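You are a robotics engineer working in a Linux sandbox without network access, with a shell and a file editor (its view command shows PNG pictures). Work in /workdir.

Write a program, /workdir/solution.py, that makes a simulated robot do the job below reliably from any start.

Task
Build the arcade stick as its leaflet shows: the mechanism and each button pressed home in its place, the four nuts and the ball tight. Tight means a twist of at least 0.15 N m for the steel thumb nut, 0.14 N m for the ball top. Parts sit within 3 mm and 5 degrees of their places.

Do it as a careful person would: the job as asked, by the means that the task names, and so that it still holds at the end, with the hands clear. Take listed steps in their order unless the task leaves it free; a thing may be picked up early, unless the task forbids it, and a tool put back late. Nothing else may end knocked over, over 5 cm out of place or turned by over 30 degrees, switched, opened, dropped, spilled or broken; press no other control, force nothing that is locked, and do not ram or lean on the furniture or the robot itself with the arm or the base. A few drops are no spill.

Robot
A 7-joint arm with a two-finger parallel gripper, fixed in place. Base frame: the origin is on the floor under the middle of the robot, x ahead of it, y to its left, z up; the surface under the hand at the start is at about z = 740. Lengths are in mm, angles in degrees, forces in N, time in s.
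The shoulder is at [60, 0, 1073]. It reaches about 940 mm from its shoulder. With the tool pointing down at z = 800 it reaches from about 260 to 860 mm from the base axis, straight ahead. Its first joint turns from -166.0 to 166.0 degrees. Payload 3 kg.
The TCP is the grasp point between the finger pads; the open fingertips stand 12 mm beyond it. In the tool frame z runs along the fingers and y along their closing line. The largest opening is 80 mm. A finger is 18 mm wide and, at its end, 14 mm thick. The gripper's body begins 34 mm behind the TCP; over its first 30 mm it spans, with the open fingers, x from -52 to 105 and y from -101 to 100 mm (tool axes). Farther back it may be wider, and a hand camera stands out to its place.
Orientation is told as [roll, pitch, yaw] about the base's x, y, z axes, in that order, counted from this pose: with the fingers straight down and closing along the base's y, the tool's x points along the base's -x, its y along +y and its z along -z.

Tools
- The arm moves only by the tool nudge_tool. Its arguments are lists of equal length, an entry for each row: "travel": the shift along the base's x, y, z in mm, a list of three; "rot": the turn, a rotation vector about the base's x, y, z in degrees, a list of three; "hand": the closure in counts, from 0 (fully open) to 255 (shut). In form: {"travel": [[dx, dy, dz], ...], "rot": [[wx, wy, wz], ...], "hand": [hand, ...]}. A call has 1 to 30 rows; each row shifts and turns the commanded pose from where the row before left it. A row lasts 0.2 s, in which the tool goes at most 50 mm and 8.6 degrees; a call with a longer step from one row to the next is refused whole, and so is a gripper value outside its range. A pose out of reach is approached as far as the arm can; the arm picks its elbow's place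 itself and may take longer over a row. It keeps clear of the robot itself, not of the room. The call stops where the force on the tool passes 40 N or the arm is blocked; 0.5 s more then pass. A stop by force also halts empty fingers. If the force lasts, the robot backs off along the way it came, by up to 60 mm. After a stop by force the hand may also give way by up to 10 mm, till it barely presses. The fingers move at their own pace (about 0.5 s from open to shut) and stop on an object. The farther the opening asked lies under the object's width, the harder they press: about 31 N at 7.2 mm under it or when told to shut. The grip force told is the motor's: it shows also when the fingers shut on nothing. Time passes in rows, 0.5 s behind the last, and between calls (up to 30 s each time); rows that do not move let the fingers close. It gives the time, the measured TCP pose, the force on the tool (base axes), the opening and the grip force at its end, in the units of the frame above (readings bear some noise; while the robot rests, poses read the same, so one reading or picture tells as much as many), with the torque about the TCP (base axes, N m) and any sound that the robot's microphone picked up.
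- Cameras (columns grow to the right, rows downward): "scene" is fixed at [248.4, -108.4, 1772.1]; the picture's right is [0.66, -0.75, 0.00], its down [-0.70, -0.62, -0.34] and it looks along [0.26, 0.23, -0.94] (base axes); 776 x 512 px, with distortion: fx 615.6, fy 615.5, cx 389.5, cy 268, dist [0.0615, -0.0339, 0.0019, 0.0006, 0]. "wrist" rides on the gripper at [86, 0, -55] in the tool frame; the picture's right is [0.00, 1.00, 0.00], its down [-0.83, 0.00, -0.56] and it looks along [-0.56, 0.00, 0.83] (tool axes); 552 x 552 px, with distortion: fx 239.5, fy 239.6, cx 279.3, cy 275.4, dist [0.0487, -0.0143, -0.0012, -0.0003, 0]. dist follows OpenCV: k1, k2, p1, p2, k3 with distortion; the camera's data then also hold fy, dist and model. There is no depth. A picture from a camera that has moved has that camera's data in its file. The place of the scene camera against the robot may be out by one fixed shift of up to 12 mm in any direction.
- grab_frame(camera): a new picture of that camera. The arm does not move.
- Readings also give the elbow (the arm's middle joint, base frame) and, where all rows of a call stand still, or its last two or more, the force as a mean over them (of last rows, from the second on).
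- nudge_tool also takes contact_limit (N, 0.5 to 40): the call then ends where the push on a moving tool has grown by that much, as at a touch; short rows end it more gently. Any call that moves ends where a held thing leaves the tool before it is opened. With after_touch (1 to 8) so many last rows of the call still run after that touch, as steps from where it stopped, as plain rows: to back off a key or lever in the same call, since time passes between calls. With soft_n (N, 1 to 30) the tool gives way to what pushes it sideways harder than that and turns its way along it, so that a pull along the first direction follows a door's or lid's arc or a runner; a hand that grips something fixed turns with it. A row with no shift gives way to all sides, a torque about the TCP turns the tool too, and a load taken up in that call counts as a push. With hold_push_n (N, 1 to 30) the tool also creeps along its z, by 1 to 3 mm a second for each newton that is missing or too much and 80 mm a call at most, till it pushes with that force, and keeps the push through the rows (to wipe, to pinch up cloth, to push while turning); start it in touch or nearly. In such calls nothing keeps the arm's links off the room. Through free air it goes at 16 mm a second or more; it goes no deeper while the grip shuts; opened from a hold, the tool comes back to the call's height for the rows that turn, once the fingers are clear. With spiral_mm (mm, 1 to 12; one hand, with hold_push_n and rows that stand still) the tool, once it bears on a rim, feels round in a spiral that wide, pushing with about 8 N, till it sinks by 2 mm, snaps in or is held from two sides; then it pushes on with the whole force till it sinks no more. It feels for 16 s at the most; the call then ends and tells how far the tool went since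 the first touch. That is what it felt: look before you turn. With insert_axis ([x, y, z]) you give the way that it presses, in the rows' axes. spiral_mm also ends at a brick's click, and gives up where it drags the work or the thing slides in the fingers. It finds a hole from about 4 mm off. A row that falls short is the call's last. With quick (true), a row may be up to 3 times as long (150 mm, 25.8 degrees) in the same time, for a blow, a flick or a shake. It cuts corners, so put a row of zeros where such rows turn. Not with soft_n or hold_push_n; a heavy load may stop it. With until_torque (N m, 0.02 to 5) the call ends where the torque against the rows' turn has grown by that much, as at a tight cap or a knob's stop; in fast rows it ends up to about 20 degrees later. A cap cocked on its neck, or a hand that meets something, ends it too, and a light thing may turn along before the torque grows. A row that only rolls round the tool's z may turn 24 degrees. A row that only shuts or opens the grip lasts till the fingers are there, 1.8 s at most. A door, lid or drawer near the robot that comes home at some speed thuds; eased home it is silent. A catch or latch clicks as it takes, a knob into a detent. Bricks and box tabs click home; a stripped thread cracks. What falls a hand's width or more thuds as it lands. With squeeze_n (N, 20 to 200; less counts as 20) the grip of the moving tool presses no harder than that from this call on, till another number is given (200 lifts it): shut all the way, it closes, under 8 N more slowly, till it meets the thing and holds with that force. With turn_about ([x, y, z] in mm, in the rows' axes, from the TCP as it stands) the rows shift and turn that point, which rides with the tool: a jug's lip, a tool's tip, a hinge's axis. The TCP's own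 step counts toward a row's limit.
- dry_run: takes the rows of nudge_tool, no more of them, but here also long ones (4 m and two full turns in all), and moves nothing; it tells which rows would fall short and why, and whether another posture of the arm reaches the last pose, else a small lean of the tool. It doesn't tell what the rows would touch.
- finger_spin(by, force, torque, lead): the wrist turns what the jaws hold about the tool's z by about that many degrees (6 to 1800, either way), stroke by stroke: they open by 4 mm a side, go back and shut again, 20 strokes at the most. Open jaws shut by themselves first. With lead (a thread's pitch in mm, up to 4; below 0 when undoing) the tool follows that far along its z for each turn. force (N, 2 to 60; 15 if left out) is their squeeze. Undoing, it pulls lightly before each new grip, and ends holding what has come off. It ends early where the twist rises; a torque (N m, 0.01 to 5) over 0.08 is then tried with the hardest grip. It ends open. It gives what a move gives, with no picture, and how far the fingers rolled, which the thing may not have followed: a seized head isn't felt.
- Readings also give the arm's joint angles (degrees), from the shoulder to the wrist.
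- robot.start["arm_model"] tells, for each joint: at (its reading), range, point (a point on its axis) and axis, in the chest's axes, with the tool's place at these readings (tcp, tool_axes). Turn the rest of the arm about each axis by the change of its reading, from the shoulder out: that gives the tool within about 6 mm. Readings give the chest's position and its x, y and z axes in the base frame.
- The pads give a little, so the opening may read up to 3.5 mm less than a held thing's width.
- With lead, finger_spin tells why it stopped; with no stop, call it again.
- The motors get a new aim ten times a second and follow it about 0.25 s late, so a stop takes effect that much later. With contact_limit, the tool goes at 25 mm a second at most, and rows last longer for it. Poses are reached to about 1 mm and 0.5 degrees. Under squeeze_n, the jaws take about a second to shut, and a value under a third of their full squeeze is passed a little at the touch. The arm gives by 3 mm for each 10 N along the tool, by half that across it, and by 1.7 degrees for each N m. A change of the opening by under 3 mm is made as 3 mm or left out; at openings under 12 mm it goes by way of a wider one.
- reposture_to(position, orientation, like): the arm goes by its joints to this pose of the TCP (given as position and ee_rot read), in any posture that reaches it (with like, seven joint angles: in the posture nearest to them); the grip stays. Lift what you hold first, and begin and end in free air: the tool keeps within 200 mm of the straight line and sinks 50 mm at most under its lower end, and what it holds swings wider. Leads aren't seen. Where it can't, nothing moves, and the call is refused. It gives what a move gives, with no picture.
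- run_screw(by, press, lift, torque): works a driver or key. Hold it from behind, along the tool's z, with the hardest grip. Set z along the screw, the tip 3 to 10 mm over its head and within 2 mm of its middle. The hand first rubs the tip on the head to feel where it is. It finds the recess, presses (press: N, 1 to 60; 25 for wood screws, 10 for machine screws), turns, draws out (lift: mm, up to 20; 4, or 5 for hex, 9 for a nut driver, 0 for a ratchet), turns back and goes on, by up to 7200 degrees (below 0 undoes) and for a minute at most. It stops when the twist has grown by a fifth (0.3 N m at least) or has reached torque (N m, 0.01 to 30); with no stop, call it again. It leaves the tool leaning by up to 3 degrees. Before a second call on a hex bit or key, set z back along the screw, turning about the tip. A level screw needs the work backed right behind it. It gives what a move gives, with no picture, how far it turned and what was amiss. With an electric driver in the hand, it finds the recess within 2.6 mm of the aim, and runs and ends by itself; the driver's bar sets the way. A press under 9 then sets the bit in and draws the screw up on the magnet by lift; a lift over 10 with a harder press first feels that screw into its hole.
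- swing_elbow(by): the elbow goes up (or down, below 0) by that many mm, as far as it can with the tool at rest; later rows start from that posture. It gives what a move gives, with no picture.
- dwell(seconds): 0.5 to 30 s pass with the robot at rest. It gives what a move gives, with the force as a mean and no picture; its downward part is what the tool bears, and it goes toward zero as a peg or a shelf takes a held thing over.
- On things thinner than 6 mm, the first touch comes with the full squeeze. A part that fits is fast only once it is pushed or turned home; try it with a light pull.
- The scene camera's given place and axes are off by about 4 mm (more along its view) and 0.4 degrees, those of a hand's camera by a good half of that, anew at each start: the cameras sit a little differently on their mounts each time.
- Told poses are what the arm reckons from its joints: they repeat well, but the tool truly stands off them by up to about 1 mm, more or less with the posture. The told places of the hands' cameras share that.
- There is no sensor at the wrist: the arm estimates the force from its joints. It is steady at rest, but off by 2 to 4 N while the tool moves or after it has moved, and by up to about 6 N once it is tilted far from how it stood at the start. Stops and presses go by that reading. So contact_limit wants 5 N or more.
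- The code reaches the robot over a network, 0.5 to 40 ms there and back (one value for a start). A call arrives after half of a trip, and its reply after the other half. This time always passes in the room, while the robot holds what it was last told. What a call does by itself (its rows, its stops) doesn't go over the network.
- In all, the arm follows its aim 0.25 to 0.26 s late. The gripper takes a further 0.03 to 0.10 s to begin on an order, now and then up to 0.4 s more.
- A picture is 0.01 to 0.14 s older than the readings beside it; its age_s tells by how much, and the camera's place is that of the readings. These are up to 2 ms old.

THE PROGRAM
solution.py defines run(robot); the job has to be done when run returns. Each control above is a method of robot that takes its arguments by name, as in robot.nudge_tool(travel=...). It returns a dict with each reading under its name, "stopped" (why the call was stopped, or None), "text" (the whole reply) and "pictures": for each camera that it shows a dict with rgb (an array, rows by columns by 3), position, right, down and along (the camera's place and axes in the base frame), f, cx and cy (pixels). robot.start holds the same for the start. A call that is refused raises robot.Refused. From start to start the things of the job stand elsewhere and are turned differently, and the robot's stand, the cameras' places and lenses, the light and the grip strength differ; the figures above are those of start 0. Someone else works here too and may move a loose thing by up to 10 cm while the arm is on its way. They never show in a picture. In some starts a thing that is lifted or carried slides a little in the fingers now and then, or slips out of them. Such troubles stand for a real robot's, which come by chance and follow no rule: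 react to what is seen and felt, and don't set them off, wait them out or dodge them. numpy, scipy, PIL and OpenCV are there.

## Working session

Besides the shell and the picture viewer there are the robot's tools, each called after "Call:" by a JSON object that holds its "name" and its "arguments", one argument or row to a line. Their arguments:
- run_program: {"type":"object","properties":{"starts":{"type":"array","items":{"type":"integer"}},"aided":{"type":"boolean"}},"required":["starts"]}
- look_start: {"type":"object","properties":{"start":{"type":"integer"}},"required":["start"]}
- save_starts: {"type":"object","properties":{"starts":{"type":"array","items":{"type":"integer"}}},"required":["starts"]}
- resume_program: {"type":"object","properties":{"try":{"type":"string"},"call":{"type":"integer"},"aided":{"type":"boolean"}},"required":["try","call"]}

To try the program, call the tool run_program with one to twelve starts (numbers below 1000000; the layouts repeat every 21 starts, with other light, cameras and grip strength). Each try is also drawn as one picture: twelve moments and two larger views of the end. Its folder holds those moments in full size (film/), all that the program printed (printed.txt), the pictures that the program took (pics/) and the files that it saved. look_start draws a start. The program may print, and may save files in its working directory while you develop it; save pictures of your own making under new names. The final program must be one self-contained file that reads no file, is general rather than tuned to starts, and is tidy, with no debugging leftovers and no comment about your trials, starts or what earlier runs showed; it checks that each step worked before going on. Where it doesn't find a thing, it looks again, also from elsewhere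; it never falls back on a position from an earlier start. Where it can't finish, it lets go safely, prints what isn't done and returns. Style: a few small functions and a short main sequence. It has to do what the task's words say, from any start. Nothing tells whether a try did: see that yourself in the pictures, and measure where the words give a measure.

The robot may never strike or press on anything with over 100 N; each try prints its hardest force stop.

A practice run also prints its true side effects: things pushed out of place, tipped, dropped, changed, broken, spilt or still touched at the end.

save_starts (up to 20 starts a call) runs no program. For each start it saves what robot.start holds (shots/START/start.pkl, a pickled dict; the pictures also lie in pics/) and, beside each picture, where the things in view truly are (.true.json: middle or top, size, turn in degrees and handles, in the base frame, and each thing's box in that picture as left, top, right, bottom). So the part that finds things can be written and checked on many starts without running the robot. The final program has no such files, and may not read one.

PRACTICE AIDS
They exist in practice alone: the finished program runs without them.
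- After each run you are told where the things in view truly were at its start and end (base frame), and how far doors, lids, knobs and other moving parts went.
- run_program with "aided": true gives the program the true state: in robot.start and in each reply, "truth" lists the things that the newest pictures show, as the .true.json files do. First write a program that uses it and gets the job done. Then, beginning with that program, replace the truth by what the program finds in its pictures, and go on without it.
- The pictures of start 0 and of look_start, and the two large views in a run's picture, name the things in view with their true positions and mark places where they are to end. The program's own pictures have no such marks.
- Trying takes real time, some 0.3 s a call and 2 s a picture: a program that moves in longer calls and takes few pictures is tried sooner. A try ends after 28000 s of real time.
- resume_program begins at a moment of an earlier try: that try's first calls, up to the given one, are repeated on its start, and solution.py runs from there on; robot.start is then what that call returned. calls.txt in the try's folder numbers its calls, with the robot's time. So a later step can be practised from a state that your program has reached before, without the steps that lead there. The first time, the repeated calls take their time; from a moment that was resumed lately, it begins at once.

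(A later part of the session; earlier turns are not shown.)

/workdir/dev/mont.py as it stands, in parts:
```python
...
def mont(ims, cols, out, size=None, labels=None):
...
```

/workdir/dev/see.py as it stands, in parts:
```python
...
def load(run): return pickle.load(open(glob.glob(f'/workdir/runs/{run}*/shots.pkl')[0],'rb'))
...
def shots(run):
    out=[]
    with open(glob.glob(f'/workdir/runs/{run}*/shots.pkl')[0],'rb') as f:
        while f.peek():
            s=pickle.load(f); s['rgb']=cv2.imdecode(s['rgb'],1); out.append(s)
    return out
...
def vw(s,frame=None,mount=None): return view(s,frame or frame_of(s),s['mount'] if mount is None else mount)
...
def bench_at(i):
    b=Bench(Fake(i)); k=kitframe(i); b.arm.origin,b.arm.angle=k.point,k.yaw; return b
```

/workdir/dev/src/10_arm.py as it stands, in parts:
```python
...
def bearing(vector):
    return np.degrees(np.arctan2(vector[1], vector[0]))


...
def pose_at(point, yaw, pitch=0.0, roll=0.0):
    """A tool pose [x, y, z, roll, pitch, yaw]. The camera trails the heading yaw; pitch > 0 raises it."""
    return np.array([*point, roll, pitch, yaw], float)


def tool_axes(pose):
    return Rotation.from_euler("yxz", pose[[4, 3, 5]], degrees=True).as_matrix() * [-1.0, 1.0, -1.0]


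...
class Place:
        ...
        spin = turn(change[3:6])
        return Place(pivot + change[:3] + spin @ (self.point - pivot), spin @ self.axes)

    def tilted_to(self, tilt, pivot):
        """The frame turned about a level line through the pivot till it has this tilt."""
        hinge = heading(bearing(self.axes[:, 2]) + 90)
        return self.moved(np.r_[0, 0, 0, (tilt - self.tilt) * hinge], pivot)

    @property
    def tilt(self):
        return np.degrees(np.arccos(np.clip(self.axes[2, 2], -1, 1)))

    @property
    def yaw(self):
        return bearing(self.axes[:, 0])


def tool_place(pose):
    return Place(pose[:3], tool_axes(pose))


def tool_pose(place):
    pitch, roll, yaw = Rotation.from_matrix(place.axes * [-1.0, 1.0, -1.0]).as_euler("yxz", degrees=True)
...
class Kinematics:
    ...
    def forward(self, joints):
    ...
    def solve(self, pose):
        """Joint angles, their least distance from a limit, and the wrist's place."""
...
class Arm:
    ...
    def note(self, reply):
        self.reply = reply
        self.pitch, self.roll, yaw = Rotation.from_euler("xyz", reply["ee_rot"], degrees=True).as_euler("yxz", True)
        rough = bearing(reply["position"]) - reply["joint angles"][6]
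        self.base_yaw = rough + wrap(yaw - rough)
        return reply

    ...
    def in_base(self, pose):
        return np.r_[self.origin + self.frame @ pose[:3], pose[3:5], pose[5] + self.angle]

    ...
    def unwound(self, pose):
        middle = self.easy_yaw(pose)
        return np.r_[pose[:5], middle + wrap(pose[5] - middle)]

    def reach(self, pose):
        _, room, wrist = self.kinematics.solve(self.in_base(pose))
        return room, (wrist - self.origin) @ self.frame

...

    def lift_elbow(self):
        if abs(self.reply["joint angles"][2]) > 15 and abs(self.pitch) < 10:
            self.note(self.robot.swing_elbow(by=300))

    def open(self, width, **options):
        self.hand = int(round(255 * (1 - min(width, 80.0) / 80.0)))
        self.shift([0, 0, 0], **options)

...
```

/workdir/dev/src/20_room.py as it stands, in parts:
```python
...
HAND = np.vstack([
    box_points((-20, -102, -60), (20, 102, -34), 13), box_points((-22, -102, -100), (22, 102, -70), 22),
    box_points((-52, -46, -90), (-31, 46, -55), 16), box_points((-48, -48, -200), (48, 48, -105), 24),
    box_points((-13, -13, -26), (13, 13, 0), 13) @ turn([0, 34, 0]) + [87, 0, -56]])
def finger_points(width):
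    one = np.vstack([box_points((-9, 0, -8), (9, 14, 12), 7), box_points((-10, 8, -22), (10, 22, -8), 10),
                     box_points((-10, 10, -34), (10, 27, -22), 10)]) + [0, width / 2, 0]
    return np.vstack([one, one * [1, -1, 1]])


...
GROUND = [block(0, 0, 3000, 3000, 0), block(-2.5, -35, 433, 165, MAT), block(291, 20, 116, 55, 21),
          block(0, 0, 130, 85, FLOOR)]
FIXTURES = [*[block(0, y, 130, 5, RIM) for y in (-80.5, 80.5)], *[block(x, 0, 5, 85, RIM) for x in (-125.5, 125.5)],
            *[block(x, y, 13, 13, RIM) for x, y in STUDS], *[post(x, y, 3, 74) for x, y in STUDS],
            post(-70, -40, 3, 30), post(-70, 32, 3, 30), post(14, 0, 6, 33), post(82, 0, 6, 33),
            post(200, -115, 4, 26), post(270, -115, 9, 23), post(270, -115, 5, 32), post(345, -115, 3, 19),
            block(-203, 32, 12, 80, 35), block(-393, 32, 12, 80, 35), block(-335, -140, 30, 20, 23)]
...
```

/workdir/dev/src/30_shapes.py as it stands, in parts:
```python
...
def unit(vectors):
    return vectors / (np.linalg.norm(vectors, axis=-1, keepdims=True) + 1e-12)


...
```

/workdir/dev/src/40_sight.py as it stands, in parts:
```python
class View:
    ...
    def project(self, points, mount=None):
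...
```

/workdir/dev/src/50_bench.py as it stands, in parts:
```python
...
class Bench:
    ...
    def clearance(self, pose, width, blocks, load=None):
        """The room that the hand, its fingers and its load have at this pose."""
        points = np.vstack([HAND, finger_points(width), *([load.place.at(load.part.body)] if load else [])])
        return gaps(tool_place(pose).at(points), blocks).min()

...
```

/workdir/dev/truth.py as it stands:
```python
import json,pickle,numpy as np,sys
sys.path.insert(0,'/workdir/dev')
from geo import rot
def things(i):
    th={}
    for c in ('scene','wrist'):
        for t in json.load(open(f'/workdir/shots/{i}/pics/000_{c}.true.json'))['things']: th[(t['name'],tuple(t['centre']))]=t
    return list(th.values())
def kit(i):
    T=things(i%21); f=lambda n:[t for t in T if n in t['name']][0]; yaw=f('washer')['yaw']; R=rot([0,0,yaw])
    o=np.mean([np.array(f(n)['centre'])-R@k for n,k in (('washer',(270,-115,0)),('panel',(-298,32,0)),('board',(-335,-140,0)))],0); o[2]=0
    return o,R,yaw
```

```bash
cd /workdir && cat dev/src/40_sight.py dev/src/50_bench.py; cat dev/rec.py dev/see.py /tmp/t.py
```

```text
class View:
    """A picture with its camera. The mount corrects the told place of the camera, in the camera's own axes."""

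    def __init__(self, picture, frame, mount=np.zeros(6), hand=None):
        axes = Rotation.from_matrix(np.array([picture[key] for key in ("right", "down", "along")]).T).as_matrix()
        self.camera = frame.inverse() @ Place(picture["position"], axes) @ Place(mount[:3], turn(mount[3:]))
        self.focus, self.middle = np.array([picture["f"], picture["fy"]]), np.array([picture["cx"], picture["cy"]])
        self.distortion, self.size = picture["dist"], np.array(picture["rgb"].shape[1::-1])
        self.image = cv2.GaussianBlur(picture["rgb"].astype(np.float32), (0, 0), 0.6)
        self.free = np.pad(np.ones(self.size[::-1] - 8, np.uint8), 4)
        white = self.image[self.image.sum(2) >= np.median(self.image.sum(2))]
        if hand:
            white = self.cover(*hand)
        self.image *= 200 / np.median(white, axis=0)
        self.shades = self.classify()

    def cover(self, tool, width):
        """Rules out what the gripper hides; gives the pixels of its white body."""
        body = self.project(tool.at([13, 0, -35]))[1].astype(int)
        self.free[body - 5:] = 0
        for side in (1, -1):
            for low, high in (((-10, -1, -9), (10, 16, 13)), ((-11, 6, -22), (11, 25, -6)), ((-11, 8, -35), (11, 33, -20))):
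                corners = (box_points(low, high, 99) + [0, width / 2, 0]) * [1, side, 1]
                cv2.fillConvexPoly(self.free, cv2.convexHull(np.int32(self.project(tool.at(corners)))), 0)
        return self.image[body + 15:].reshape(-1, 3)

    def classify(self):
        hue, saturation, brightness = cv2.split(cv2.cvtColor(self.image / 200, cv2.COLOR_RGB2HSV))
        measures = ((hue + 60) % 360 - 60, 8.0), (saturation, 0.14), (brightness, 0.14)
        return np.stack([np.prod([np.clip(np.minimum(value - low, high - value) / soft + 0.5, 0, 1)
                                  for (value, soft), low, high in zip(measures, limits[::2], limits[1::2])], axis=0)
                         for limits in COLOURS.values()], axis=-1)

    def project(self, points, mount=None):
        camera = self.camera if mount is None else self.camera @ Place(mount[:3], turn(mount[3:]))
        local = (points - camera.point) @ camera.axes
        x, y = np.moveaxis(local[..., :2] / np.maximum(local[..., 2:], 1e-3), -1, 0)
        k1, k2, p1, p2, k3 = self.distortion
        square = np.minimum(x * x + y * y, 3)
        gain = 1 + square * (k1 + square * (k2 + square * k3)) + 2 * (p1 * y + p2 * x)
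        return np.clip(np.stack([x * gain + p2 * square, y * gain + p1 * square], -1) * self.focus + self.middle, -9e3, 9e3)

    def cells(self, pixels):
        return tuple(np.moveaxis(np.clip(pixels + 0.5, 0, self.size - 1).astype(int)[..., ::-1], -1, 0))

    def eye(self, place):
        return place.inverse().at(self.camera.point)

    def across(self, points, directions):
        """Pixels of edge points, the edges' normals in the picture, and pixels per millimetre there."""
        pixels = self.project(points)
        normals = unit(self.project(points + 0.1 * directions) - pixels)[..., ::-1] * [1, -1]
        return pixels, normals, self.focus[0] / np.abs((points - self.camera.point) @ self.camera.axes[:, 2]).clip(20)

    def find_edges(self, points, directions, reach):
        """The edges next to those expected: their pixels, normals and clearness; NaN where none can be seen."""
        pixels, normals, scale = self.across(points, directions)
        reach = max(2.0, reach * np.median(scale))
        offsets = np.arange(-reach - 1.5, reach + 1.6, 0.25)
        probes = np.float32(pixels[:, None] + offsets[:, None] * normals[:, None])
        profile = cv2.remap(self.image, probes, None, cv2.INTER_LINEAR)
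        slope, offsets = np.linalg.norm(profile[:, 4:] - profile[:, :-4], axis=-1), offsets[4:-4]
        left, here, right = slope[:, :-4], slope[:, 2:-2], slope[:, 4:]
        peaks = here * ((here >= slope[:, 1:-3]) & (here >= slope[:, 3:-1]))
        best = np.arange(len(points)), np.argmax(peaks * np.exp(-0.5 * (offsets / reach) ** 2), 1)
        offset = offsets[best[1]] + np.clip((left - right) / (4 * (left + right - 2 * here) - 1e-6), -0.5, 0.5)[best]
        clearness = np.where(self.free[self.cells(pixels)], np.clip((peaks[best] - 3) / 14, 0, 1), np.nan)
        return pixels + offset[:, None] * normals, normals, clearness


def colour_match(shape, view, place, shifts, count=90):
    """For each shift of the place: the summed match of the faces' colours, and the number of them in view."""
    faces = shape.faces_from(view.eye(place), count)
    cells = view.cells(view.project(place.at(faces[:, :3]) + shifts[:, None]))
    return np.array([(view.shades[(*cells, faces[:, 7].astype(int))] * view.free[cells]).sum(1), view.free[cells].sum(1)])


def edge_match(shape, view, place, shifts, slack, count=90):
    edges = shape.edges_from(view.eye(place), count)
    points = place.at(edges[:, :3])
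    _, normals, scale = view.across(points, edges[:, 3:6] @ place.axes.T)
    pixels, aside = view.project(points + shifts[:, None]), normals * np.maximum(1.2, slack * scale)[:, None]
    step = view.image[view.cells(pixels + aside)] - view.image[view.cells(pixels - aside)]
    contrast, free = np.abs(step).sum(-1), view.free[view.cells(pixels)]
    return np.array([(free * contrast / (contrast + 45)).sum(1), free.sum(1)])


def rough_match(shape, views, place, shifts, slack):
    colours = sum(colour_match(shape, view, place, shifts) for view in views)
    edges = sum(edge_match(shape, view, place, shifts, slack) for view in views)
    return (colours[0] / (colours[1] + 15) + edges[0] / (edges[1] + 15)) / 2


def search(shape, views, places, span, step, keep=1):
    """Slides each of the places over a level grid; gives those that match best, each at its best spot."""
    line = np.arange(-span, span + 0.1, step)
    shifts = np.array([(x, y, 0.0) for x in line for y in line if np.hypot(x, y) <= 1.1 * span])
    matches = np.array([rough_match(shape, views, place, shifts, 0.6 * step) for place in places])
    return [Place(places[i].point + shifts[matches[i].argmax()], places[i].axes) for i in np.argsort(-matches.max(1))[:keep]]


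def fit(shape, views, place, slack, reaches=(3.0, 2.0, 1.2, 1.0), count=260):
    """Moves a place till the shape's edges lie on those in the pictures. The slack tells how far it is likely to be
    out: shifts, turns, and six more numbers to correct the mount too. Gives place, match (0 to 1) and mount."""
    slack, change = np.r_[slack, np.zeros(12 - len(slack))], np.zeros(12)
    pivot, basis = place.at(shape.edges[:, :3].mean(0)), np.diag(slack)[slack > 0]
    for reach in reaches:
        now, seen = place.moved(change, pivot), []
        for view in views:
            edges = shape.edges_from(view.eye(now), count)
            if len(edges):
                seen.append((view, edges[:, :3], *view.find_edges(now.at(edges[:, :3]), edges[:, 3:6] @ now.axes.T, reach)))
        clearness = np.concatenate([row[4] for row in seen] + [[]])
        if np.isfinite(clearness).sum() < 12:
            return place, 0.0, change[6:]

        def misfit(trial):
            return np.concatenate([((view.project(place.moved(trial, pivot).at(points), trial[6:]) - found) * normals).sum(1)
                                   for view, points, found, normals, _ in seen])

        start = error = misfit(change)
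        slopes = np.array([(misfit(change + 1e-3 * row) - start) * 1e3 for row in basis]).T
        for softness in np.array([2.0, 1.0, 0.6, 0.5, 0.5]) * max(reach, 1.0):
            weights = np.nan_to_num(clearness) / (1 + (error / softness) ** 2) * 100 / np.isfinite(clearness).sum()
            step = -np.linalg.solve(slopes.T * weights @ slopes + np.eye(len(basis)),
                                    slopes.T @ (weights * start) + change[slack > 0] / slack[slack > 0])
            error = start + slopes @ step
        change = change + step @ basis
    place = place.moved(change, pivot)
    colours = sum(colour_match(shape, view, place, np.zeros((1, 3)), 300) for view in views)[:, 0]
    return place, (colours[0] / (colours[1] + 8) + np.nanmean(clearness / (1 + (error / 1.2) ** 4))) / 2, change[6:]


Thing = namedtuple("Thing", "part place")


class Bench:
    """The arm at the kit, with what it knows of the parts: loose, in the hand, built in, and still wanted."""

    def __init__(self, robot):
        self.robot, self.arm, self.mount = robot, Arm(robot), np.zeros(6)
        self.loose, self.held, self.built, self.wanted = [], None, [], [part for part, _ in STEPS]

    def look(self, frame=Place([0, 0, 0])):
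        picture, tool = self.robot.grab_frame(camera="wrist")["pictures"]["wrist"], tool_place(self.arm.pose)
        return View(picture, self.arm.table @ frame, self.mount, (frame.inverse() @ tool, self.arm.width))

    def floors(self):
        return GROUND + [thing.part.blocks(thing.place)[0] for thing in self.built if thing.part is PANEL]

    def ground(self, points, margin=0.0):
        floors = np.array(self.floors())
        return np.where(beside(np.atleast_2d(points), floors) < margin, floors[:, 4:5], 0).max(0)

    def obstacles(self, without=None):
        things = [thing for thing in self.loose + self.built if thing is not without]
        return FIXTURES + [b for thing in things for b in thing.part.blocks(thing.place)]

    def clearance(self, pose, width, blocks, load=None):
        """The room that the hand, its fingers and its load have at this pose."""
        points = np.vstack([HAND, finger_points(width), *([load.place.at(load.part.body)] if load else [])])
        return gaps(tool_place(pose).at(points), blocks).min()

    def reaches(self, pose):
        room, wrist = self.arm.reach(self.arm.unwound(pose))
        return room > 3 and gaps(wrist[None], GROUND + self.obstacles())[0] > 75

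    def travel(self, goal):
        """Up, across and down to the goal, no higher than the things in the way demand."""
        arm, blocks = self.arm, GROUND + self.obstacles()
        start, goal = arm.pose, arm.unwound(goal)
        count = int(max(np.linalg.norm((goal - start)[:2]) / 15, np.abs(goal - start)[3:].max() / 8)) + 2
        for height in np.arange(min(start[2], goal[2]), 400, 10.0):
            ends = [raised(pose, max(0.0, height - pose[2])) for pose in (start, goal)]
            if all(self.clearance(pose, arm.width, blocks, self.held) > 12 for pose in np.linspace(*ends, count)):
                break
        if not arm.move(*ends, goal):
            raise Failed(f"the move was stopped: {arm.reply['stopped']}")
        arm.lift_elbow()
        arm.settle(goal)
        if np.linalg.norm((arm.pose - goal)[:3]) > 3 or np.abs(arm.pose - goal)[3:].max() > 2:
            raise Failed(f"a pose was out of reach {arm.pose} {goal} {arm.reply['joint angles']}")

    def viewpoint(self, point, yaw, height):
        """A free pose above the point, drawn towards the robot where the arm is too short; None if there is none."""
        blocks, inward = GROUND + self.obstacles(), unit((self.arm.table.inverse().point - point) * [1, 1, 0])
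        for pull in (0, 25, 50, 75, 100, 130):
            for rise in (0, 15, 30, 45, 60, 80):
                pose = pose_at(point + pull * inward + (height + rise) * UP, yaw)
                if self.clearance(pose, 80, blocks) > 12:
                    break
            if self.reaches(pose) and self.clearance(pose, 80, blocks) > 12:
                return pose
        return None

    def look_from(self, poses):
        views = []
        for pose in poses:
            if pose is not None:
                self.travel(pose)
                views.append(self.look())
        return views

    def look_round(self, point, height, without=None, turns=(0, 180), skew=0.0):
        """Pictures of a point from several sides, with as little as possible in the way."""
        blocks, options = self.obstacles(without), []
        middle = self.arm.easy_yaw(point) - 45 + skew
        for offset in (-90, -60, -120, -30, -150, 0):
            poses = [self.viewpoint(point, middle + offset + angle, height) for angle in turns]
            lines = [stations(point, tool_place(pose).at([86, 0, -55]), 8.0) for pose in poses if pose is not None]
            options.append((sum(100 + min(12, gaps(line[2:], blocks).min()) for line in lines), poses))
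            if options[-1][0] >= 112 * len(turns):
                break
        poses = [self.arm.unwound(pose) for pose in max(options, key=lambda option: option[0])[1] if pose is not None]
        poses.sort(key=lambda pose: pose[5] * np.sign(middle - self.arm.pose[5] + 1e-6))
        return self.look_from(poses)

    def lay_frame(self, place):
        self.arm.origin, self.arm.angle = self.arm.table.at(place.point * [1, 1, 0]), self.arm.angle + place.yaw


def glimpse_kit(bench):
    """Lays the frame roughly on the kit, as the scene camera shows it; moves the arm aside if that fails."""
    arm = bench.arm
    for swing in (0, -40, 80, -120):
        pose = arm.pose
        arm.move(*[np.r_[turn(angle * UP) @ pose[:3], pose[3:] + [0, 0, angle]] for angle in np.linspace(0, swing, 4)[1:]])
        views = [View(bench.robot.grab_frame(camera="scene")["pictures"]["scene"], arm.table), bench.look()]
        place, = search(KIT, views[:1], [Place([250, 0, 0], axes) for axes in attitudes(0, 8)], 800, 32)
        place, = search(KIT, views, [Place(place.point, turn((place.yaw + a) * UP)) for a in range(-8, 9)], 48, 6)
        if rough_match(KIT, views, place, np.zeros((1, 3)), 1)[0] > 0.25:
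            return bench.lay_frame(place)
    raise Failed("the kit is not to be seen")


def measure_kit(bench):
    """Lays the frame exactly on the case, and learns from the case's rim how the hand's camera sits."""
    for yaw in (90, 30, 150):
        views = bench.look_from([bench.viewpoint(np.zeros(3), yaw, 250)])
        place, = search(CASE, views, [Place([0, 0, 0], turn(angle * UP)) for angle in range(-8, 9)], 72, 4)
        place, match, _ = fit(CASE, views, place, (9, 9, 0, 0, 0, 3))
        if match > 0.5:
            bench.lay_frame(place)
            break
    else:
        raise Failed("the case is not to be seen")
    yaws = bench.arm.easy_yaw(np.zeros(3)) // 90 * 90 + np.array([-90, 0, 90, 180])
    views = bench.look_from([bench.viewpoint(np.zeros(3), yaw, 125 if yaw % 180 else 195) for yaw in yaws])
    seen = np.array([fit(CASE, [view], search(CASE, [view], [Place([0, 0, 0])], 18, 1.5)[0], (3, 3, 3, 0, 0, 1))[0].point
                     for view in views])
    middle = seen.mean(0) * [1, 1, 0]
    offset = np.mean([(middle - point) @ view.camera.axes for point, view in zip(seen, views)], axis=0)
    for view in views:
        view.camera = view.camera @ Place(offset)
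    place, match, mount = fit(CASE, views, Place(middle), (5, 5, 0, 0, 0, 2, 3, 3, 3, 0.5, 0.5, 0.5),
                              (3.0, 2.0, 1.2, 1.0, 1.0))
    if match < 0.6:
        raise Failed("the case could not be measured")
    bench.mount = mount + np.r_[offset, 0, 0, 0]
    bench.lay_frame(place)


import pickle
class Recorder:
    """dev only: keeps every wrist picture with the state in which it was taken"""
    def __init__(self, robot):
        self._robot, self.start, self.Refused, self.tag, self.n, self.bench = robot, robot.start, robot.Refused, '', 0, None
    def __getattr__(self, name):
        call = getattr(self._robot, name)
        def run(**k):
            r = call(**k); self.n += 1
            if name == 'swing_elbow': print('swing', self.bench.arm.reply['joint angles'], r['joint angles'], r['stopped'])
            if name == 'grab_frame' and k['camera'] == 'wrist' and self.bench:
                a = self.bench.arm; pic = dict(r['pictures']['wrist'])
                pic['rgb'] = cv2.imencode('.png', pic['rgb'])[1]
                pic.update(tag=self.tag, call=self.n, pose=a.pose, width=a.width, origin=a.origin, angle=a.angle, truth=r.get('truth'), mount=self.bench.mount)
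                with open('shots.pkl', 'ab') as f: pickle.dump(pic, f)
            return r
        return run
np.set_printoptions(precision=2, suppress=True, linewidth=170)
def show(p): return f'{p.point} T{p.tilt:.1f} az{bearing(p.axes[:,2]):.0f} yaw{p.yaw:.2f}'
"""offline helpers on top of the built sources"""
import glob,pickle,sys,time
sys.path.insert(0,'/workdir/dev')
for _f in sorted(glob.glob('/workdir/dev/src/*.py')): exec(compile(open(_f).read(),_f,'exec'))
from mont import mont
import truth as TR
np.set_printoptions(precision=2,suppress=True,linewidth=170)
def load(run): return pickle.load(open(glob.glob(f'/workdir/runs/{run}*/shots.pkl')[0],'rb'))
KIT0=Place([585,170,740],turn([0,0,-90]))
def kitframe(i):
    o,R,yaw=TR.kit(i); return Place([o[0],o[1],740],R)
NOM=Place([86,0,-55],np.array([[0,1,0],[-.8266,0,-.5628],[-.5628,0,.8266]]).T)
def view(pic,frame=KIT0,mount=np.zeros(6)):
    if 'pose' in pic:
        tool=frame.inverse()@Place(pic['origin'],turn(pic['angle']*UP))@tool_place(pic['pose'])
    else:
        tool=View(pic,frame).camera@NOM.inverse()
    v=View(pic,frame,mount,(tool,pic.get('width',80))); v.tool=tool; v.rgb=pic['rgb']; return v
def draw(shape,v,place,z=4,pad=12,size=None,faces=False):
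    e=shape.edges_from(v.eye(place),400); uv=v.project(place.at(e[:,:3])); ok=v.free[v.cells(uv)]>0
    g=uv[(uv>0).all(1)&(uv<v.size).all(1)]
    if not len(g): return v.rgb[::2,::2].copy()
    c=(g.min(0)+g.max(0))/2; h=(g.max(0)-g.min(0)).max()/2+pad
    if size: z=size/(2*h)
    M=np.array([[z,0,z*(h-c[0])],[0,z,z*(h-c[1])]]); im=cv2.warpAffine(v.rgb,M,(int(2*h*z+.5),)*2,flags=cv2.INTER_CUBIC)
    for p,o in zip(uv,ok): cv2.circle(im,tuple(np.round(((p-c+h)*z)*16).astype(int)),16,(255,0,255) if o else (0,255,255),-1,cv2.LINE_AA,4)
    return im
def show(p): return f'{p.point} tilt {p.tilt:.1f} az {bearing(p.axes[:,2]):.0f} yaw {p.yaw:.2f}'
def shots(run):
    out=[]
    with open(glob.glob(f'/workdir/runs/{run}*/shots.pkl')[0],'rb') as f:
        while f.peek():
            s=pickle.load(f); s['rgb']=cv2.imdecode(s['rgb'],1); out.append(s)
    return out
def frame_of(s): return Place(s['origin'],turn(s['angle']*UP))
def vw(s,frame=None,mount=None): return view(s,frame or frame_of(s),s['mount'] if mount is None else mount)
class Fake:
    def __init__(s,i): s.start=pickle.load(open(f'/workdir/shots/{i}/start.pkl','rb'))
def bench_at(i):
    b=Bench(Fake(i)); k=kitframe(i); b.arm.origin,b.arm.angle=k.point,k.yaw; return b
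def run(robot):
    robot = Recorder(robot); b = robot.bench = Bench(robot)
    robot.tag = 'kit'; glimpse_kit(b); measure_kit(b)
    print(b.arm.reply['joint angles'], b.arm.origin, round(b.arm.angle, 2), b.mount)
    robot.tag = 'survey'
    for x, y in ((-290, -50), (0, -30), (330, 0)): b.look_round(np.array([x, y, 80.]), 150)
    seen = {}
    for s in [pickle.load(f) for f in [open('shots.pkl', 'rb')] for _ in range(robot.n) if f.peek()]:
        for t in s['truth']: seen[tuple(t['centre'])] = t
    T = [(t, b.arm.table.inverse().at(t['centre'])) for t in seen.values()]
    pickle.dump(T, open('truth.pkl', 'wb'))
    for t, p in T:
        part = [q for q in [MECHANISM, BOARD, PANEL, NUT, SLEEVE, WASHER, BALL, BUTTONS['red']] if q.name.split()[-1] in t['name']]
        if part: b.loose.append(Thing(part[0], Place(p - turn([0, t['tilt'], 0]) @ part[0].middle, turn([0, t['tilt'], 0]))))
    rng = np.random.default_rng(int(abs(robot.start['position'][0]) * 10))
    pick = [k for k, (t, p) in enumerate(T) if t['tilt'] > 3 or 'ball' in t['name']]
    pick += [k for k in rng.permutation(len(T)) if k not in pick and 'case' not in T[k][0]['name']][:3]
    for k in sorted(pick, key=lambda k: -T[k][1][0]):
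        t, p = T[k]; robot.tag = f"close {k} {t['name']}"
        me = min(b.loose, key=lambda th: np.linalg.norm(th.place.at(th.part.middle) - p))
        try: b.look_round(p, 150 if 'panel' in t['name'] else 80 if 'mech' in t['name'] else 65, me, (0, 90, 180, 270) if 'ball' in t['name'] else (0, 180))
        except Failed as e: print('failed', t['name'], p, e)
```

```bash
cd /workdir && cat dev/truth.py dev/mont.py; python3 - <<'E'
exec(open('dev/see.py').read())
for r in ['017_start11','017_start19']:
    S=shots(r); print(r,[(i,s['tag']) for i,s in enumerate(S)])
    T=pickle.load(open(f'runs/{r}/truth.pkl','rb'))
    for t,p in T: print(t['name'],p,t['tilt'],t.get('turn'),t.get('size'))
print(T[0])
E
```

```text
import json,pickle,numpy as np,sys
sys.path.insert(0,'/workdir/dev')
from geo import rot
def things(i):
    th={}
    for c in ('scene','wrist'):
        for t in json.load(open(f'/workdir/shots/{i}/pics/000_{c}.true.json'))['things']: th[(t['name'],tuple(t['centre']))]=t
    return list(th.values())
def kit(i):
    T=things(i%21); f=lambda n:[t for t in T if n in t['name']][0]; yaw=f('washer')['yaw']; R=rot([0,0,yaw])
    o=np.mean([np.array(f(n)['centre'])-R@k for n,k in (('washer',(270,-115,0)),('panel',(-298,32,0)),('board',(-335,-140,0)))],0); o[2]=0
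    return o,R,yaw
import sys, pickle, numpy as np, cv2
def mont(ims, cols, out, size=None, labels=None):
    if size: ims=[cv2.resize(i,(size,int(size*i.shape[0]/i.shape[1])),interpolation=cv2.INTER_CUBIC if size>i.shape[1] else cv2.INTER_AREA) for i in ims]
    h=max(i.shape[0] for i in ims); w=max(i.shape[1] for i in ims); rows=-(-len(ims)//cols)
    W=np.zeros((rows*h,cols*w,3),np.uint8)
    for k,i in enumerate(ims):
        i=np.ascontiguousarray(i).copy()
        if labels: cv2.putText(i,str(labels[k]),(3,14),0,0.5,(255,0,255),1,cv2.LINE_AA)
        W[(k//cols)*h:(k//cols)*h+i.shape[0],(k%cols)*w:(k%cols)*w+i.shape[1]]=i
    cv2.imwrite(out,W[...,::-1])
if __name__=='__main__':
    S=pickle.load(open(sys.argv[1]+'/shots.pkl','rb')); idx=[int(i) for i in sys.argv[2].split(',')]
    mont([S[i]['rgb'] for i in idx], int(sys.argv[3]), '/tmp/v.png', int(sys.argv[4]) if len(sys.argv)>4 else None, [f"{i} {S[i].get('tag','')}" for i in idx])
017_start11 [(0, 'kit'), (1, 'kit'), (2, 'kit'), (3, 'kit'), (4, 'kit'), (5, 'kit'), (6, 'survey'), (7, 'survey'), (8, 'survey'), (9, 'survey'), (10, 'survey'), (11, 'survey'), (12, 'close 2 shaft sleeve'), (13, 'close 2 shaft sleeve'), (14, 'close 12 arcade button'), (15, 'close 12 arcade button'), (16, 'close 11 arcade button'), (17, 'close 11 arcade button'), (18, 'close 3 dust washer'), (19, 'close 3 dust washer'), (20, 'close 5 ball top'), (21, 'close 5 ball top'), (22, 'close 5 ball top'), (23, 'close 5 ball top'), (24, 'close 4 joystick mechanism'), (25, 'close 4 joystick mechanism')]
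encoder board [-333.99 -140.52   29.  ] 0 None [84.0, 46.0, 13.0]
control panel [-298.36   31.39   37.  ] 0 None [272.0, 186.0, 4.0]
shaft sleeve [407.83 117.3   31.  ] 0 None [13.0, 13.0, 40.0]
dust washer [ 270.52 -114.27   24.  ] 0 None [38.0, 38.0, 2.0]
joystick mechanism [-215.21 -137.4    35.  ] 94 None [52.0, 90.0, 84.0]
ball top [ 231.81 -185.78   27.  ] 0 None [35.0, 35.0, 33.0]
steel thumb nut [ -82.96 -144.85   16.  ] 0 None [20.0, 20.0, 11.0]
steel thumb nut [  -5.17 -146.07   16.  ] 0 None [20.0, 20.0, 11.0]
steel thumb nut [  35.82 -137.48   16.  ] 0 None [20.0, 20.0, 11.0]
steel thumb nut [  71.86 -129.61   16.  ] 0 None [20.0, 20.0, 11.0]
arcade button [324.7   -7.36  30.  ] 0 None [33.0, 33.0, 34.0]
arcade button [310.03 207.56  17.  ] 180 None [33.0, 33.0, 34.0]
arcade button [388.18  59.26  30.  ] 0 None [33.0, 33.0, 34.0]
arcade button [260.35  -6.81  30.  ] 0 None [33.0, 33.0, 34.0]
arcade button [285.24 -61.2   28.  ] 0 None [33.0, 33.0, 34.0]
arcade button [ 173.62 -105.32   28.  ] 0 None [33.0, 33.0, 34.0]
017_start19 [(0, 'kit'), (1, 'kit'), (2, 'kit'), (3, 'kit'), (4, 'kit'), (5, 'kit'), (6, 'survey'), (7, 'survey'), (8, 'survey'), (9, 'survey'), (10, 'survey'), (11, 'survey'), (12, 'close 5 ball top'), (13, 'close 5 ball top'), (14, 'close 5 ball top'), (15, 'close 5 ball top'), (16, 'close 11 arcade button'), (17, 'close 11 arcade button'), (18, 'close 6 steel thumb nut'), (19, 'close 6 steel thumb nut'), (20, 'close 4 joystick mechanism'), (21, 'close 4 joystick mechanism'), (22, 'close 0 encoder board'), (23, 'close 0 encoder board')]
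encoder board [-335.9  -137.06   29.  ] 0 None [84.0, 46.0, 13.0]
control panel [-297.77   34.69   37.  ] 0 None [272.0, 186.0, 4.0]
shaft sleeve [381.75 112.23  31.  ] 0 None [13.0, 13.0, 40.0]
dust washer [ 269.25 -116.04   24.  ] 0 None [38.0, 38.0, 2.0]
joystick mechanism [-171.9  -137.14   35.  ] 94 None [52.0, 90.0, 84.0]
ball top [493.84 -26.51  17.  ] 77 None [35.0, 35.0, 33.0]
steel thumb nut [ -84.94 -143.71   16.  ] 0 None [20.0, 20.0, 11.0]
steel thumb nut [ -28.94 -144.08   16.  ] 0 None [20.0, 20.0, 11.0]
steel thumb nut [  27.06 -144.45   16.  ] 0 None [20.0, 20.0, 11.0]
steel thumb nut [  83.05 -144.81   16.  ] 0 None [20.0, 20.0, 11.0]
arcade button [323.95  -9.4   30.  ] 0 None [33.0, 33.0, 34.0]
arcade button [ 88.85 128.15  28.  ] 0 None [33.0, 33.0, 34.0]
arcade button [388.38  56.18  30.  ] 0 None [33.0, 33.0, 34.0]
arcade button [259.95  -8.97  30.  ] 0 None [33.0, 33.0, 34.0]
arcade button [255.62 -59.95  28.  ] 0 None [33.0, 33.0, 34.0]
arcade button [ 152.92 -166.27   28.  ] 0 None [33.0, 33.0, 34.0]
({'name': 'encoder board', 'centre': [445.0, 505.0, 769.0], 'size': [84.0, 46.0, 13.0], 'yaw': -90.0, 'tilt': 0, 'foot_top_z': [763.0, 776.0]}, array([-335.9 , -137.06,   29.  ]))
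```

```bash
cd /workdir && python3 - <<'E'
exec(open('dev/see.py').read())
S=shots('017_start11')
ims=[s['rgb'] for s in S if s['tag']=='survey']
im=np.vstack([np.hstack(ims[0::2]),np.hstack(ims[1::2])])
cv2.imwrite('/tmp/v.png',im[...,::-1])
E
```

```text
(no output)
```

View /tmp/v.png

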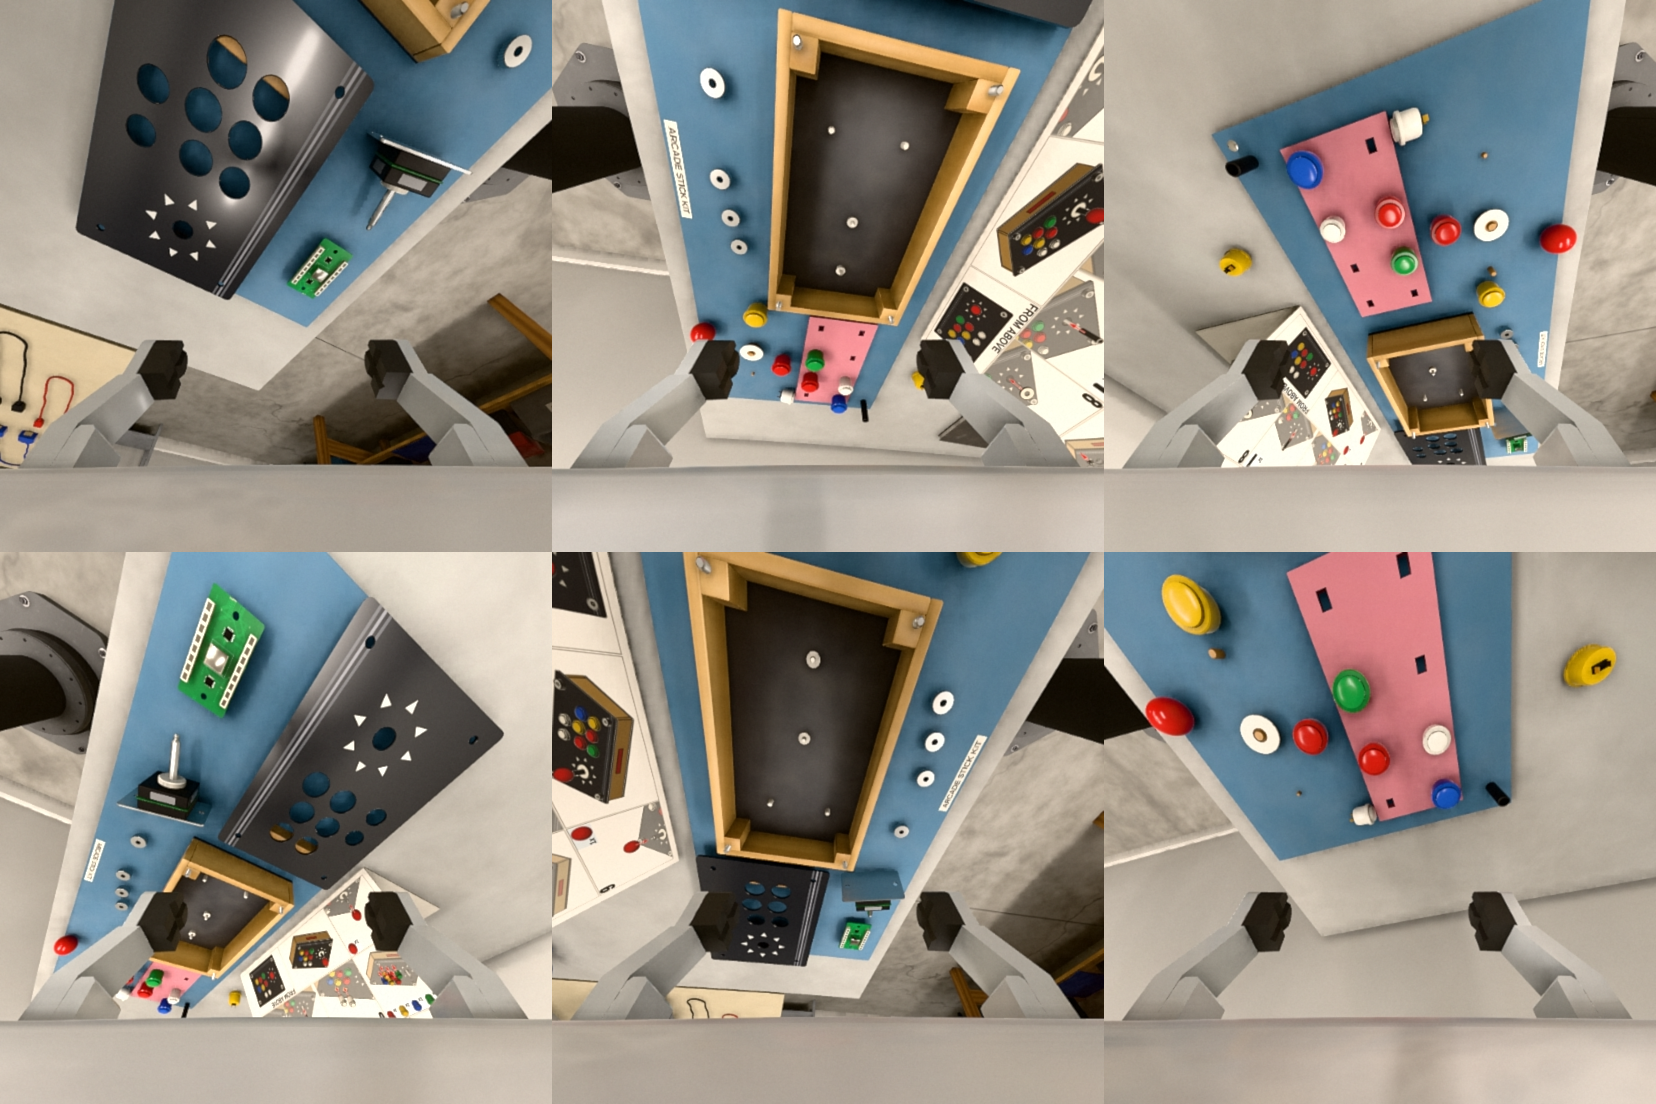

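```bash
cd /workdir && python3 - <<'E'
import re
p='dev/src/10_arm.py'; s=open(p).read()
old=s[s.index('    def lift_elbow(self):'):s.index('    def open(self')]
new='''    @property
    def usual_joints(self):
        return self.kinematics.solve(self.in_base(self.pose))[0]

    @property
    def drifted(self):
        return np.abs(self.usual_joints - self.reply["joint angles"]).max() > 10 and abs(self.pitch) < 10

    def straighten(self):
        """Goes back to the usual posture, from which the arm drifts as it moves."""
        self.note(self.robot.reposture_to(position=self.reply["position"], orientation=self.reply["ee_rot"],
                                          like=self.usual_joints.tolist()))

'''
s=s.replace(old,new); open(p,'w').write(s)
E
python3 - <<'E'
exec(open('/workdir/dev/see.py').read())
b=bench_at(0); K=b.arm.kinematics
# joint-linear deviation when going from a drifted posture to the usual one
for pt in ([0,0,150],[-300,-100,100],[400,100,100],[0,-150,100]):
    pose=b.arm.in_base(b.arm.unwound(pose_at(pt,90))); q0=K.solve(pose)[0]; q=q0.copy()
    out=[]
    for k in range(61):
        tcp,tool,points,axes=K.forward(q)
        J=np.vstack([np.cross(axes,tcp-points).T,300*axes.T]); n=np.linalg.svd(J)[2][-1]; n=n/n[2]
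        err=np.r_[pose[:3]-tcp,300*Rotation.from_matrix(tool_axes(pose)@tool.T).as_rotvec()]
        q=q+n+np.degrees(np.linalg.pinv(J)@err)
        if k in(10,20,40,60):
            m=K.forward((q+q0)/2); out.append((k,np.round(m[0]-pose[:3]).tolist(),round(np.degrees(Rotation.from_matrix(m[1]@tool_axes(pose).T).magnitude()),1)))
    print(pt,q0.round(),out)
t=time.time(); [K.solve(pose) for _ in range(50)]; print('ik',(time.time()-t)/50)
t=time.time(); [b.clearance(pose_at([0,0,100],0),80,GROUND+FIXTURES*2) for _ in range(50)]; print('clr',(time.time()-t)/50,len(HAND),len(finger_points(80)))
# panel reach for all layouts
for i in range(21):
    b=bench_at(i); print(i,[round(b.arm.reach(b.arm.unwound(pose_at(p,y)))[0]) for p,y in (([-292,-35.7,41],0),([-292,-35.7,130],0),([-292,22,41],0),([116,71,85],0),([-116,71,85],0),([-335,-140,40],90))],end='; ')
E
```

```text
[0, 0, 150] [ 18.  16.   0. 127.  -0.  37.  18.] [(10, [-0.0, -0.0, -1.0], np.float64(0.1)), (20, [-1.0, -0.0, -3.0], np.float64(0.4)), (40, [-5.0, -1.0, -13.0], np.float64(1.9)), (60, [-22.0, -0.0, -45.0], np.float64(6.8))]
[-300, -100, 100] [ 48.  33.  -0. 108.  -0.  39.  48.] [(10, [-1.0, -0.0, -2.0], np.float64(0.2)), (20, [-2.0, -2.0, -6.0], np.float64(0.8)), (40, [-14.0, -6.0, -26.0], np.float64(3.9)), (60, [-48.0, -13.0, -68.0], np.float64(11.3))]
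[400, 100, 100] [-20.  37.  -0. 100.  -0.  43. -20.] [(10, [-1.0, 0.0, -2.0], np.float64(0.2)), (20, [-2.0, 2.0, -6.0], np.float64(0.9)), (40, [-10.0, 12.0, -28.0], np.float64(4.0)), (60, [-28.0, 43.0, -69.0], np.float64(11.1))]
[0, -150, 100] [ 24.   6.   0. 154.   0.  20.  24.] [(10, [-0.0, -0.0, -0.0], np.float64(0.0)), (20, [-0.0, -0.0, -1.0], np.float64(0.1)), (40, [-2.0, -1.0, -4.0], np.float64(0.7)), (60, [-9.0, -5.0, -17.0], np.float64(3.1))]
ik 0.002246561050415039
clr 0.0014333629608154297 498 192
0 [-14, -14, -11, 24, 3, 59]; 1 [-13, -13, -10, 21, 3, 48]; 2 [-14, -14, -12, 20, 2, 49]; 3 [-11, -11, -90, 21, 4, 41]; 4 [-3, -3, -90, 29, 12, 48]; 5 [-7, -7, -4, 29, 10, 59]; 6 [-5, -5, -2, 29, 11, 54]; 7 [-7, -7, -4, 29, 10, 59]; 8 [-13, -13, -10, 21, 3, 48]; 9 [-10, -10, -7, 25, 6, 54]; 10 [-6, -6, -3, 29, 10, 55]; 11 [-8, -8, -90, 25, 8, 49]; 12 [-7, -7, -4, 29, 10, 59]; 13 [-14, -14, -11, 24, 3, 59]; 14 [-8, -8, -90, 25, 8, 49]; 15 [-17, -17, -14, 19, 0, 53]; 16 [-10, -10, -7, 29, 9, 60]; 17 [-5, -5, -2, 29, 11, 54]; 18 [-11, -11, -90, 21, 4, 41]; 19 [-14, -14, -11, 24, 3, 59]; 20 [-11, -11, -90, 21, 4, 41]; 
```

```bash
cd /workdir && python3 - <<'E'
exec(open('/workdir/dev/see.py').read())
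b=bench_at(0); print(b.arm.kinematics.low,b.arm.kinematics.high)
for i in range(40):
    b=bench_at(i); print(i,[round(b.arm.reach(b.arm.unwound(pose_at(p,y)))[0]) for p,y in (([-292,-35.7,41],180),([-292,-35.7,130],180),([-292,22,41],180),([6,-68,70],180))],end='; ')
E
python3 - <<'E'
exec(open('/workdir/dev/see.py').read())
ims=[];lab=[]
for r in ['017_start11','017_start19','015_start3']:
    S=shots(r); T=pickle.load(open(f'/workdir/runs/{r}/truth.pkl','rb'))
    p=[p for t,p in T if 'ball' in t['name']][0]
    for s in S:
        if 'ball' in s['tag']:
            v=vw(s); u=v.project(p); d=v.camera.point-p
            M=np.array([[3,0,130-3*u[0]],[0,3,130-3*u[1]]]); ims.append(cv2.warpAffine(s['rgb'],M,(260,260),flags=cv2.INTER_CUBIC)); lab.append(f"{r[-2:]} az{bearing(d):.0f} el{np.degrees(np.arcsin(unit(d)[2])):.0f}")
mont(ims,4,'/tmp/v.png',None,lab)
E
```

```text
[-164.  -99. -164.   33. -164.  -33. -209.] [164.  99. 164. 174. 164. 179. 119.]
0 [54, 64, 47, 34]; 1 [37, 39, 10, 50]; 2 [40, 43, 18, 47]; 3 [16, 20, -90, 61]; 4 [27, 30, -90, 63]; 5 [52, 61, 43, 44]; 6 [45, 48, 24, 55]; 7 [52, 61, 43, 44]; 8 [37, 39, 10, 50]; 9 [47, 51, 31, 47]; 10 [47, 51, 30, 51]; 11 [34, 37, -90, 57]; 12 [52, 61, 43, 44]; 13 [54, 64, 47, 34]; 14 [34, 36, -90, 57]; 15 [48, 55, 38, 38]; 16 [57, 67, 51, 35]; 17 [45, 48, 24, 55]; 18 [16, 20, -90, 61]; 19 [54, 64, 47, 34]; 20 [16, 20, -90, 61]; 21 [54, 64, 47, 34]; 22 [37, 39, 10, 50]; 23 [40, 43, 18, 47]; 24 [16, 20, -90, 61]; 25 [28, 30, -90, 63]; 26 [52, 61, 43, 44]; 27 [45, 48, 24, 55]; 28 [52, 61, 44, 44]; 29 [37, 39, 10, 50]; 30 [47, 51, 31, 47]; 31 [47, 51, 30, 51]; 32 [34, 36, -90, 57]; 33 [52, 61, 43, 44]; 34 [54, 64, 47, 34]; 35 [34, 37, -90, 57]; 36 [48, 55, 38, 38]; 37 [57, 67, 51, 35]; 38 [45, 48, 24, 55]; 39 [16, 20, -90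, 61]; 
```

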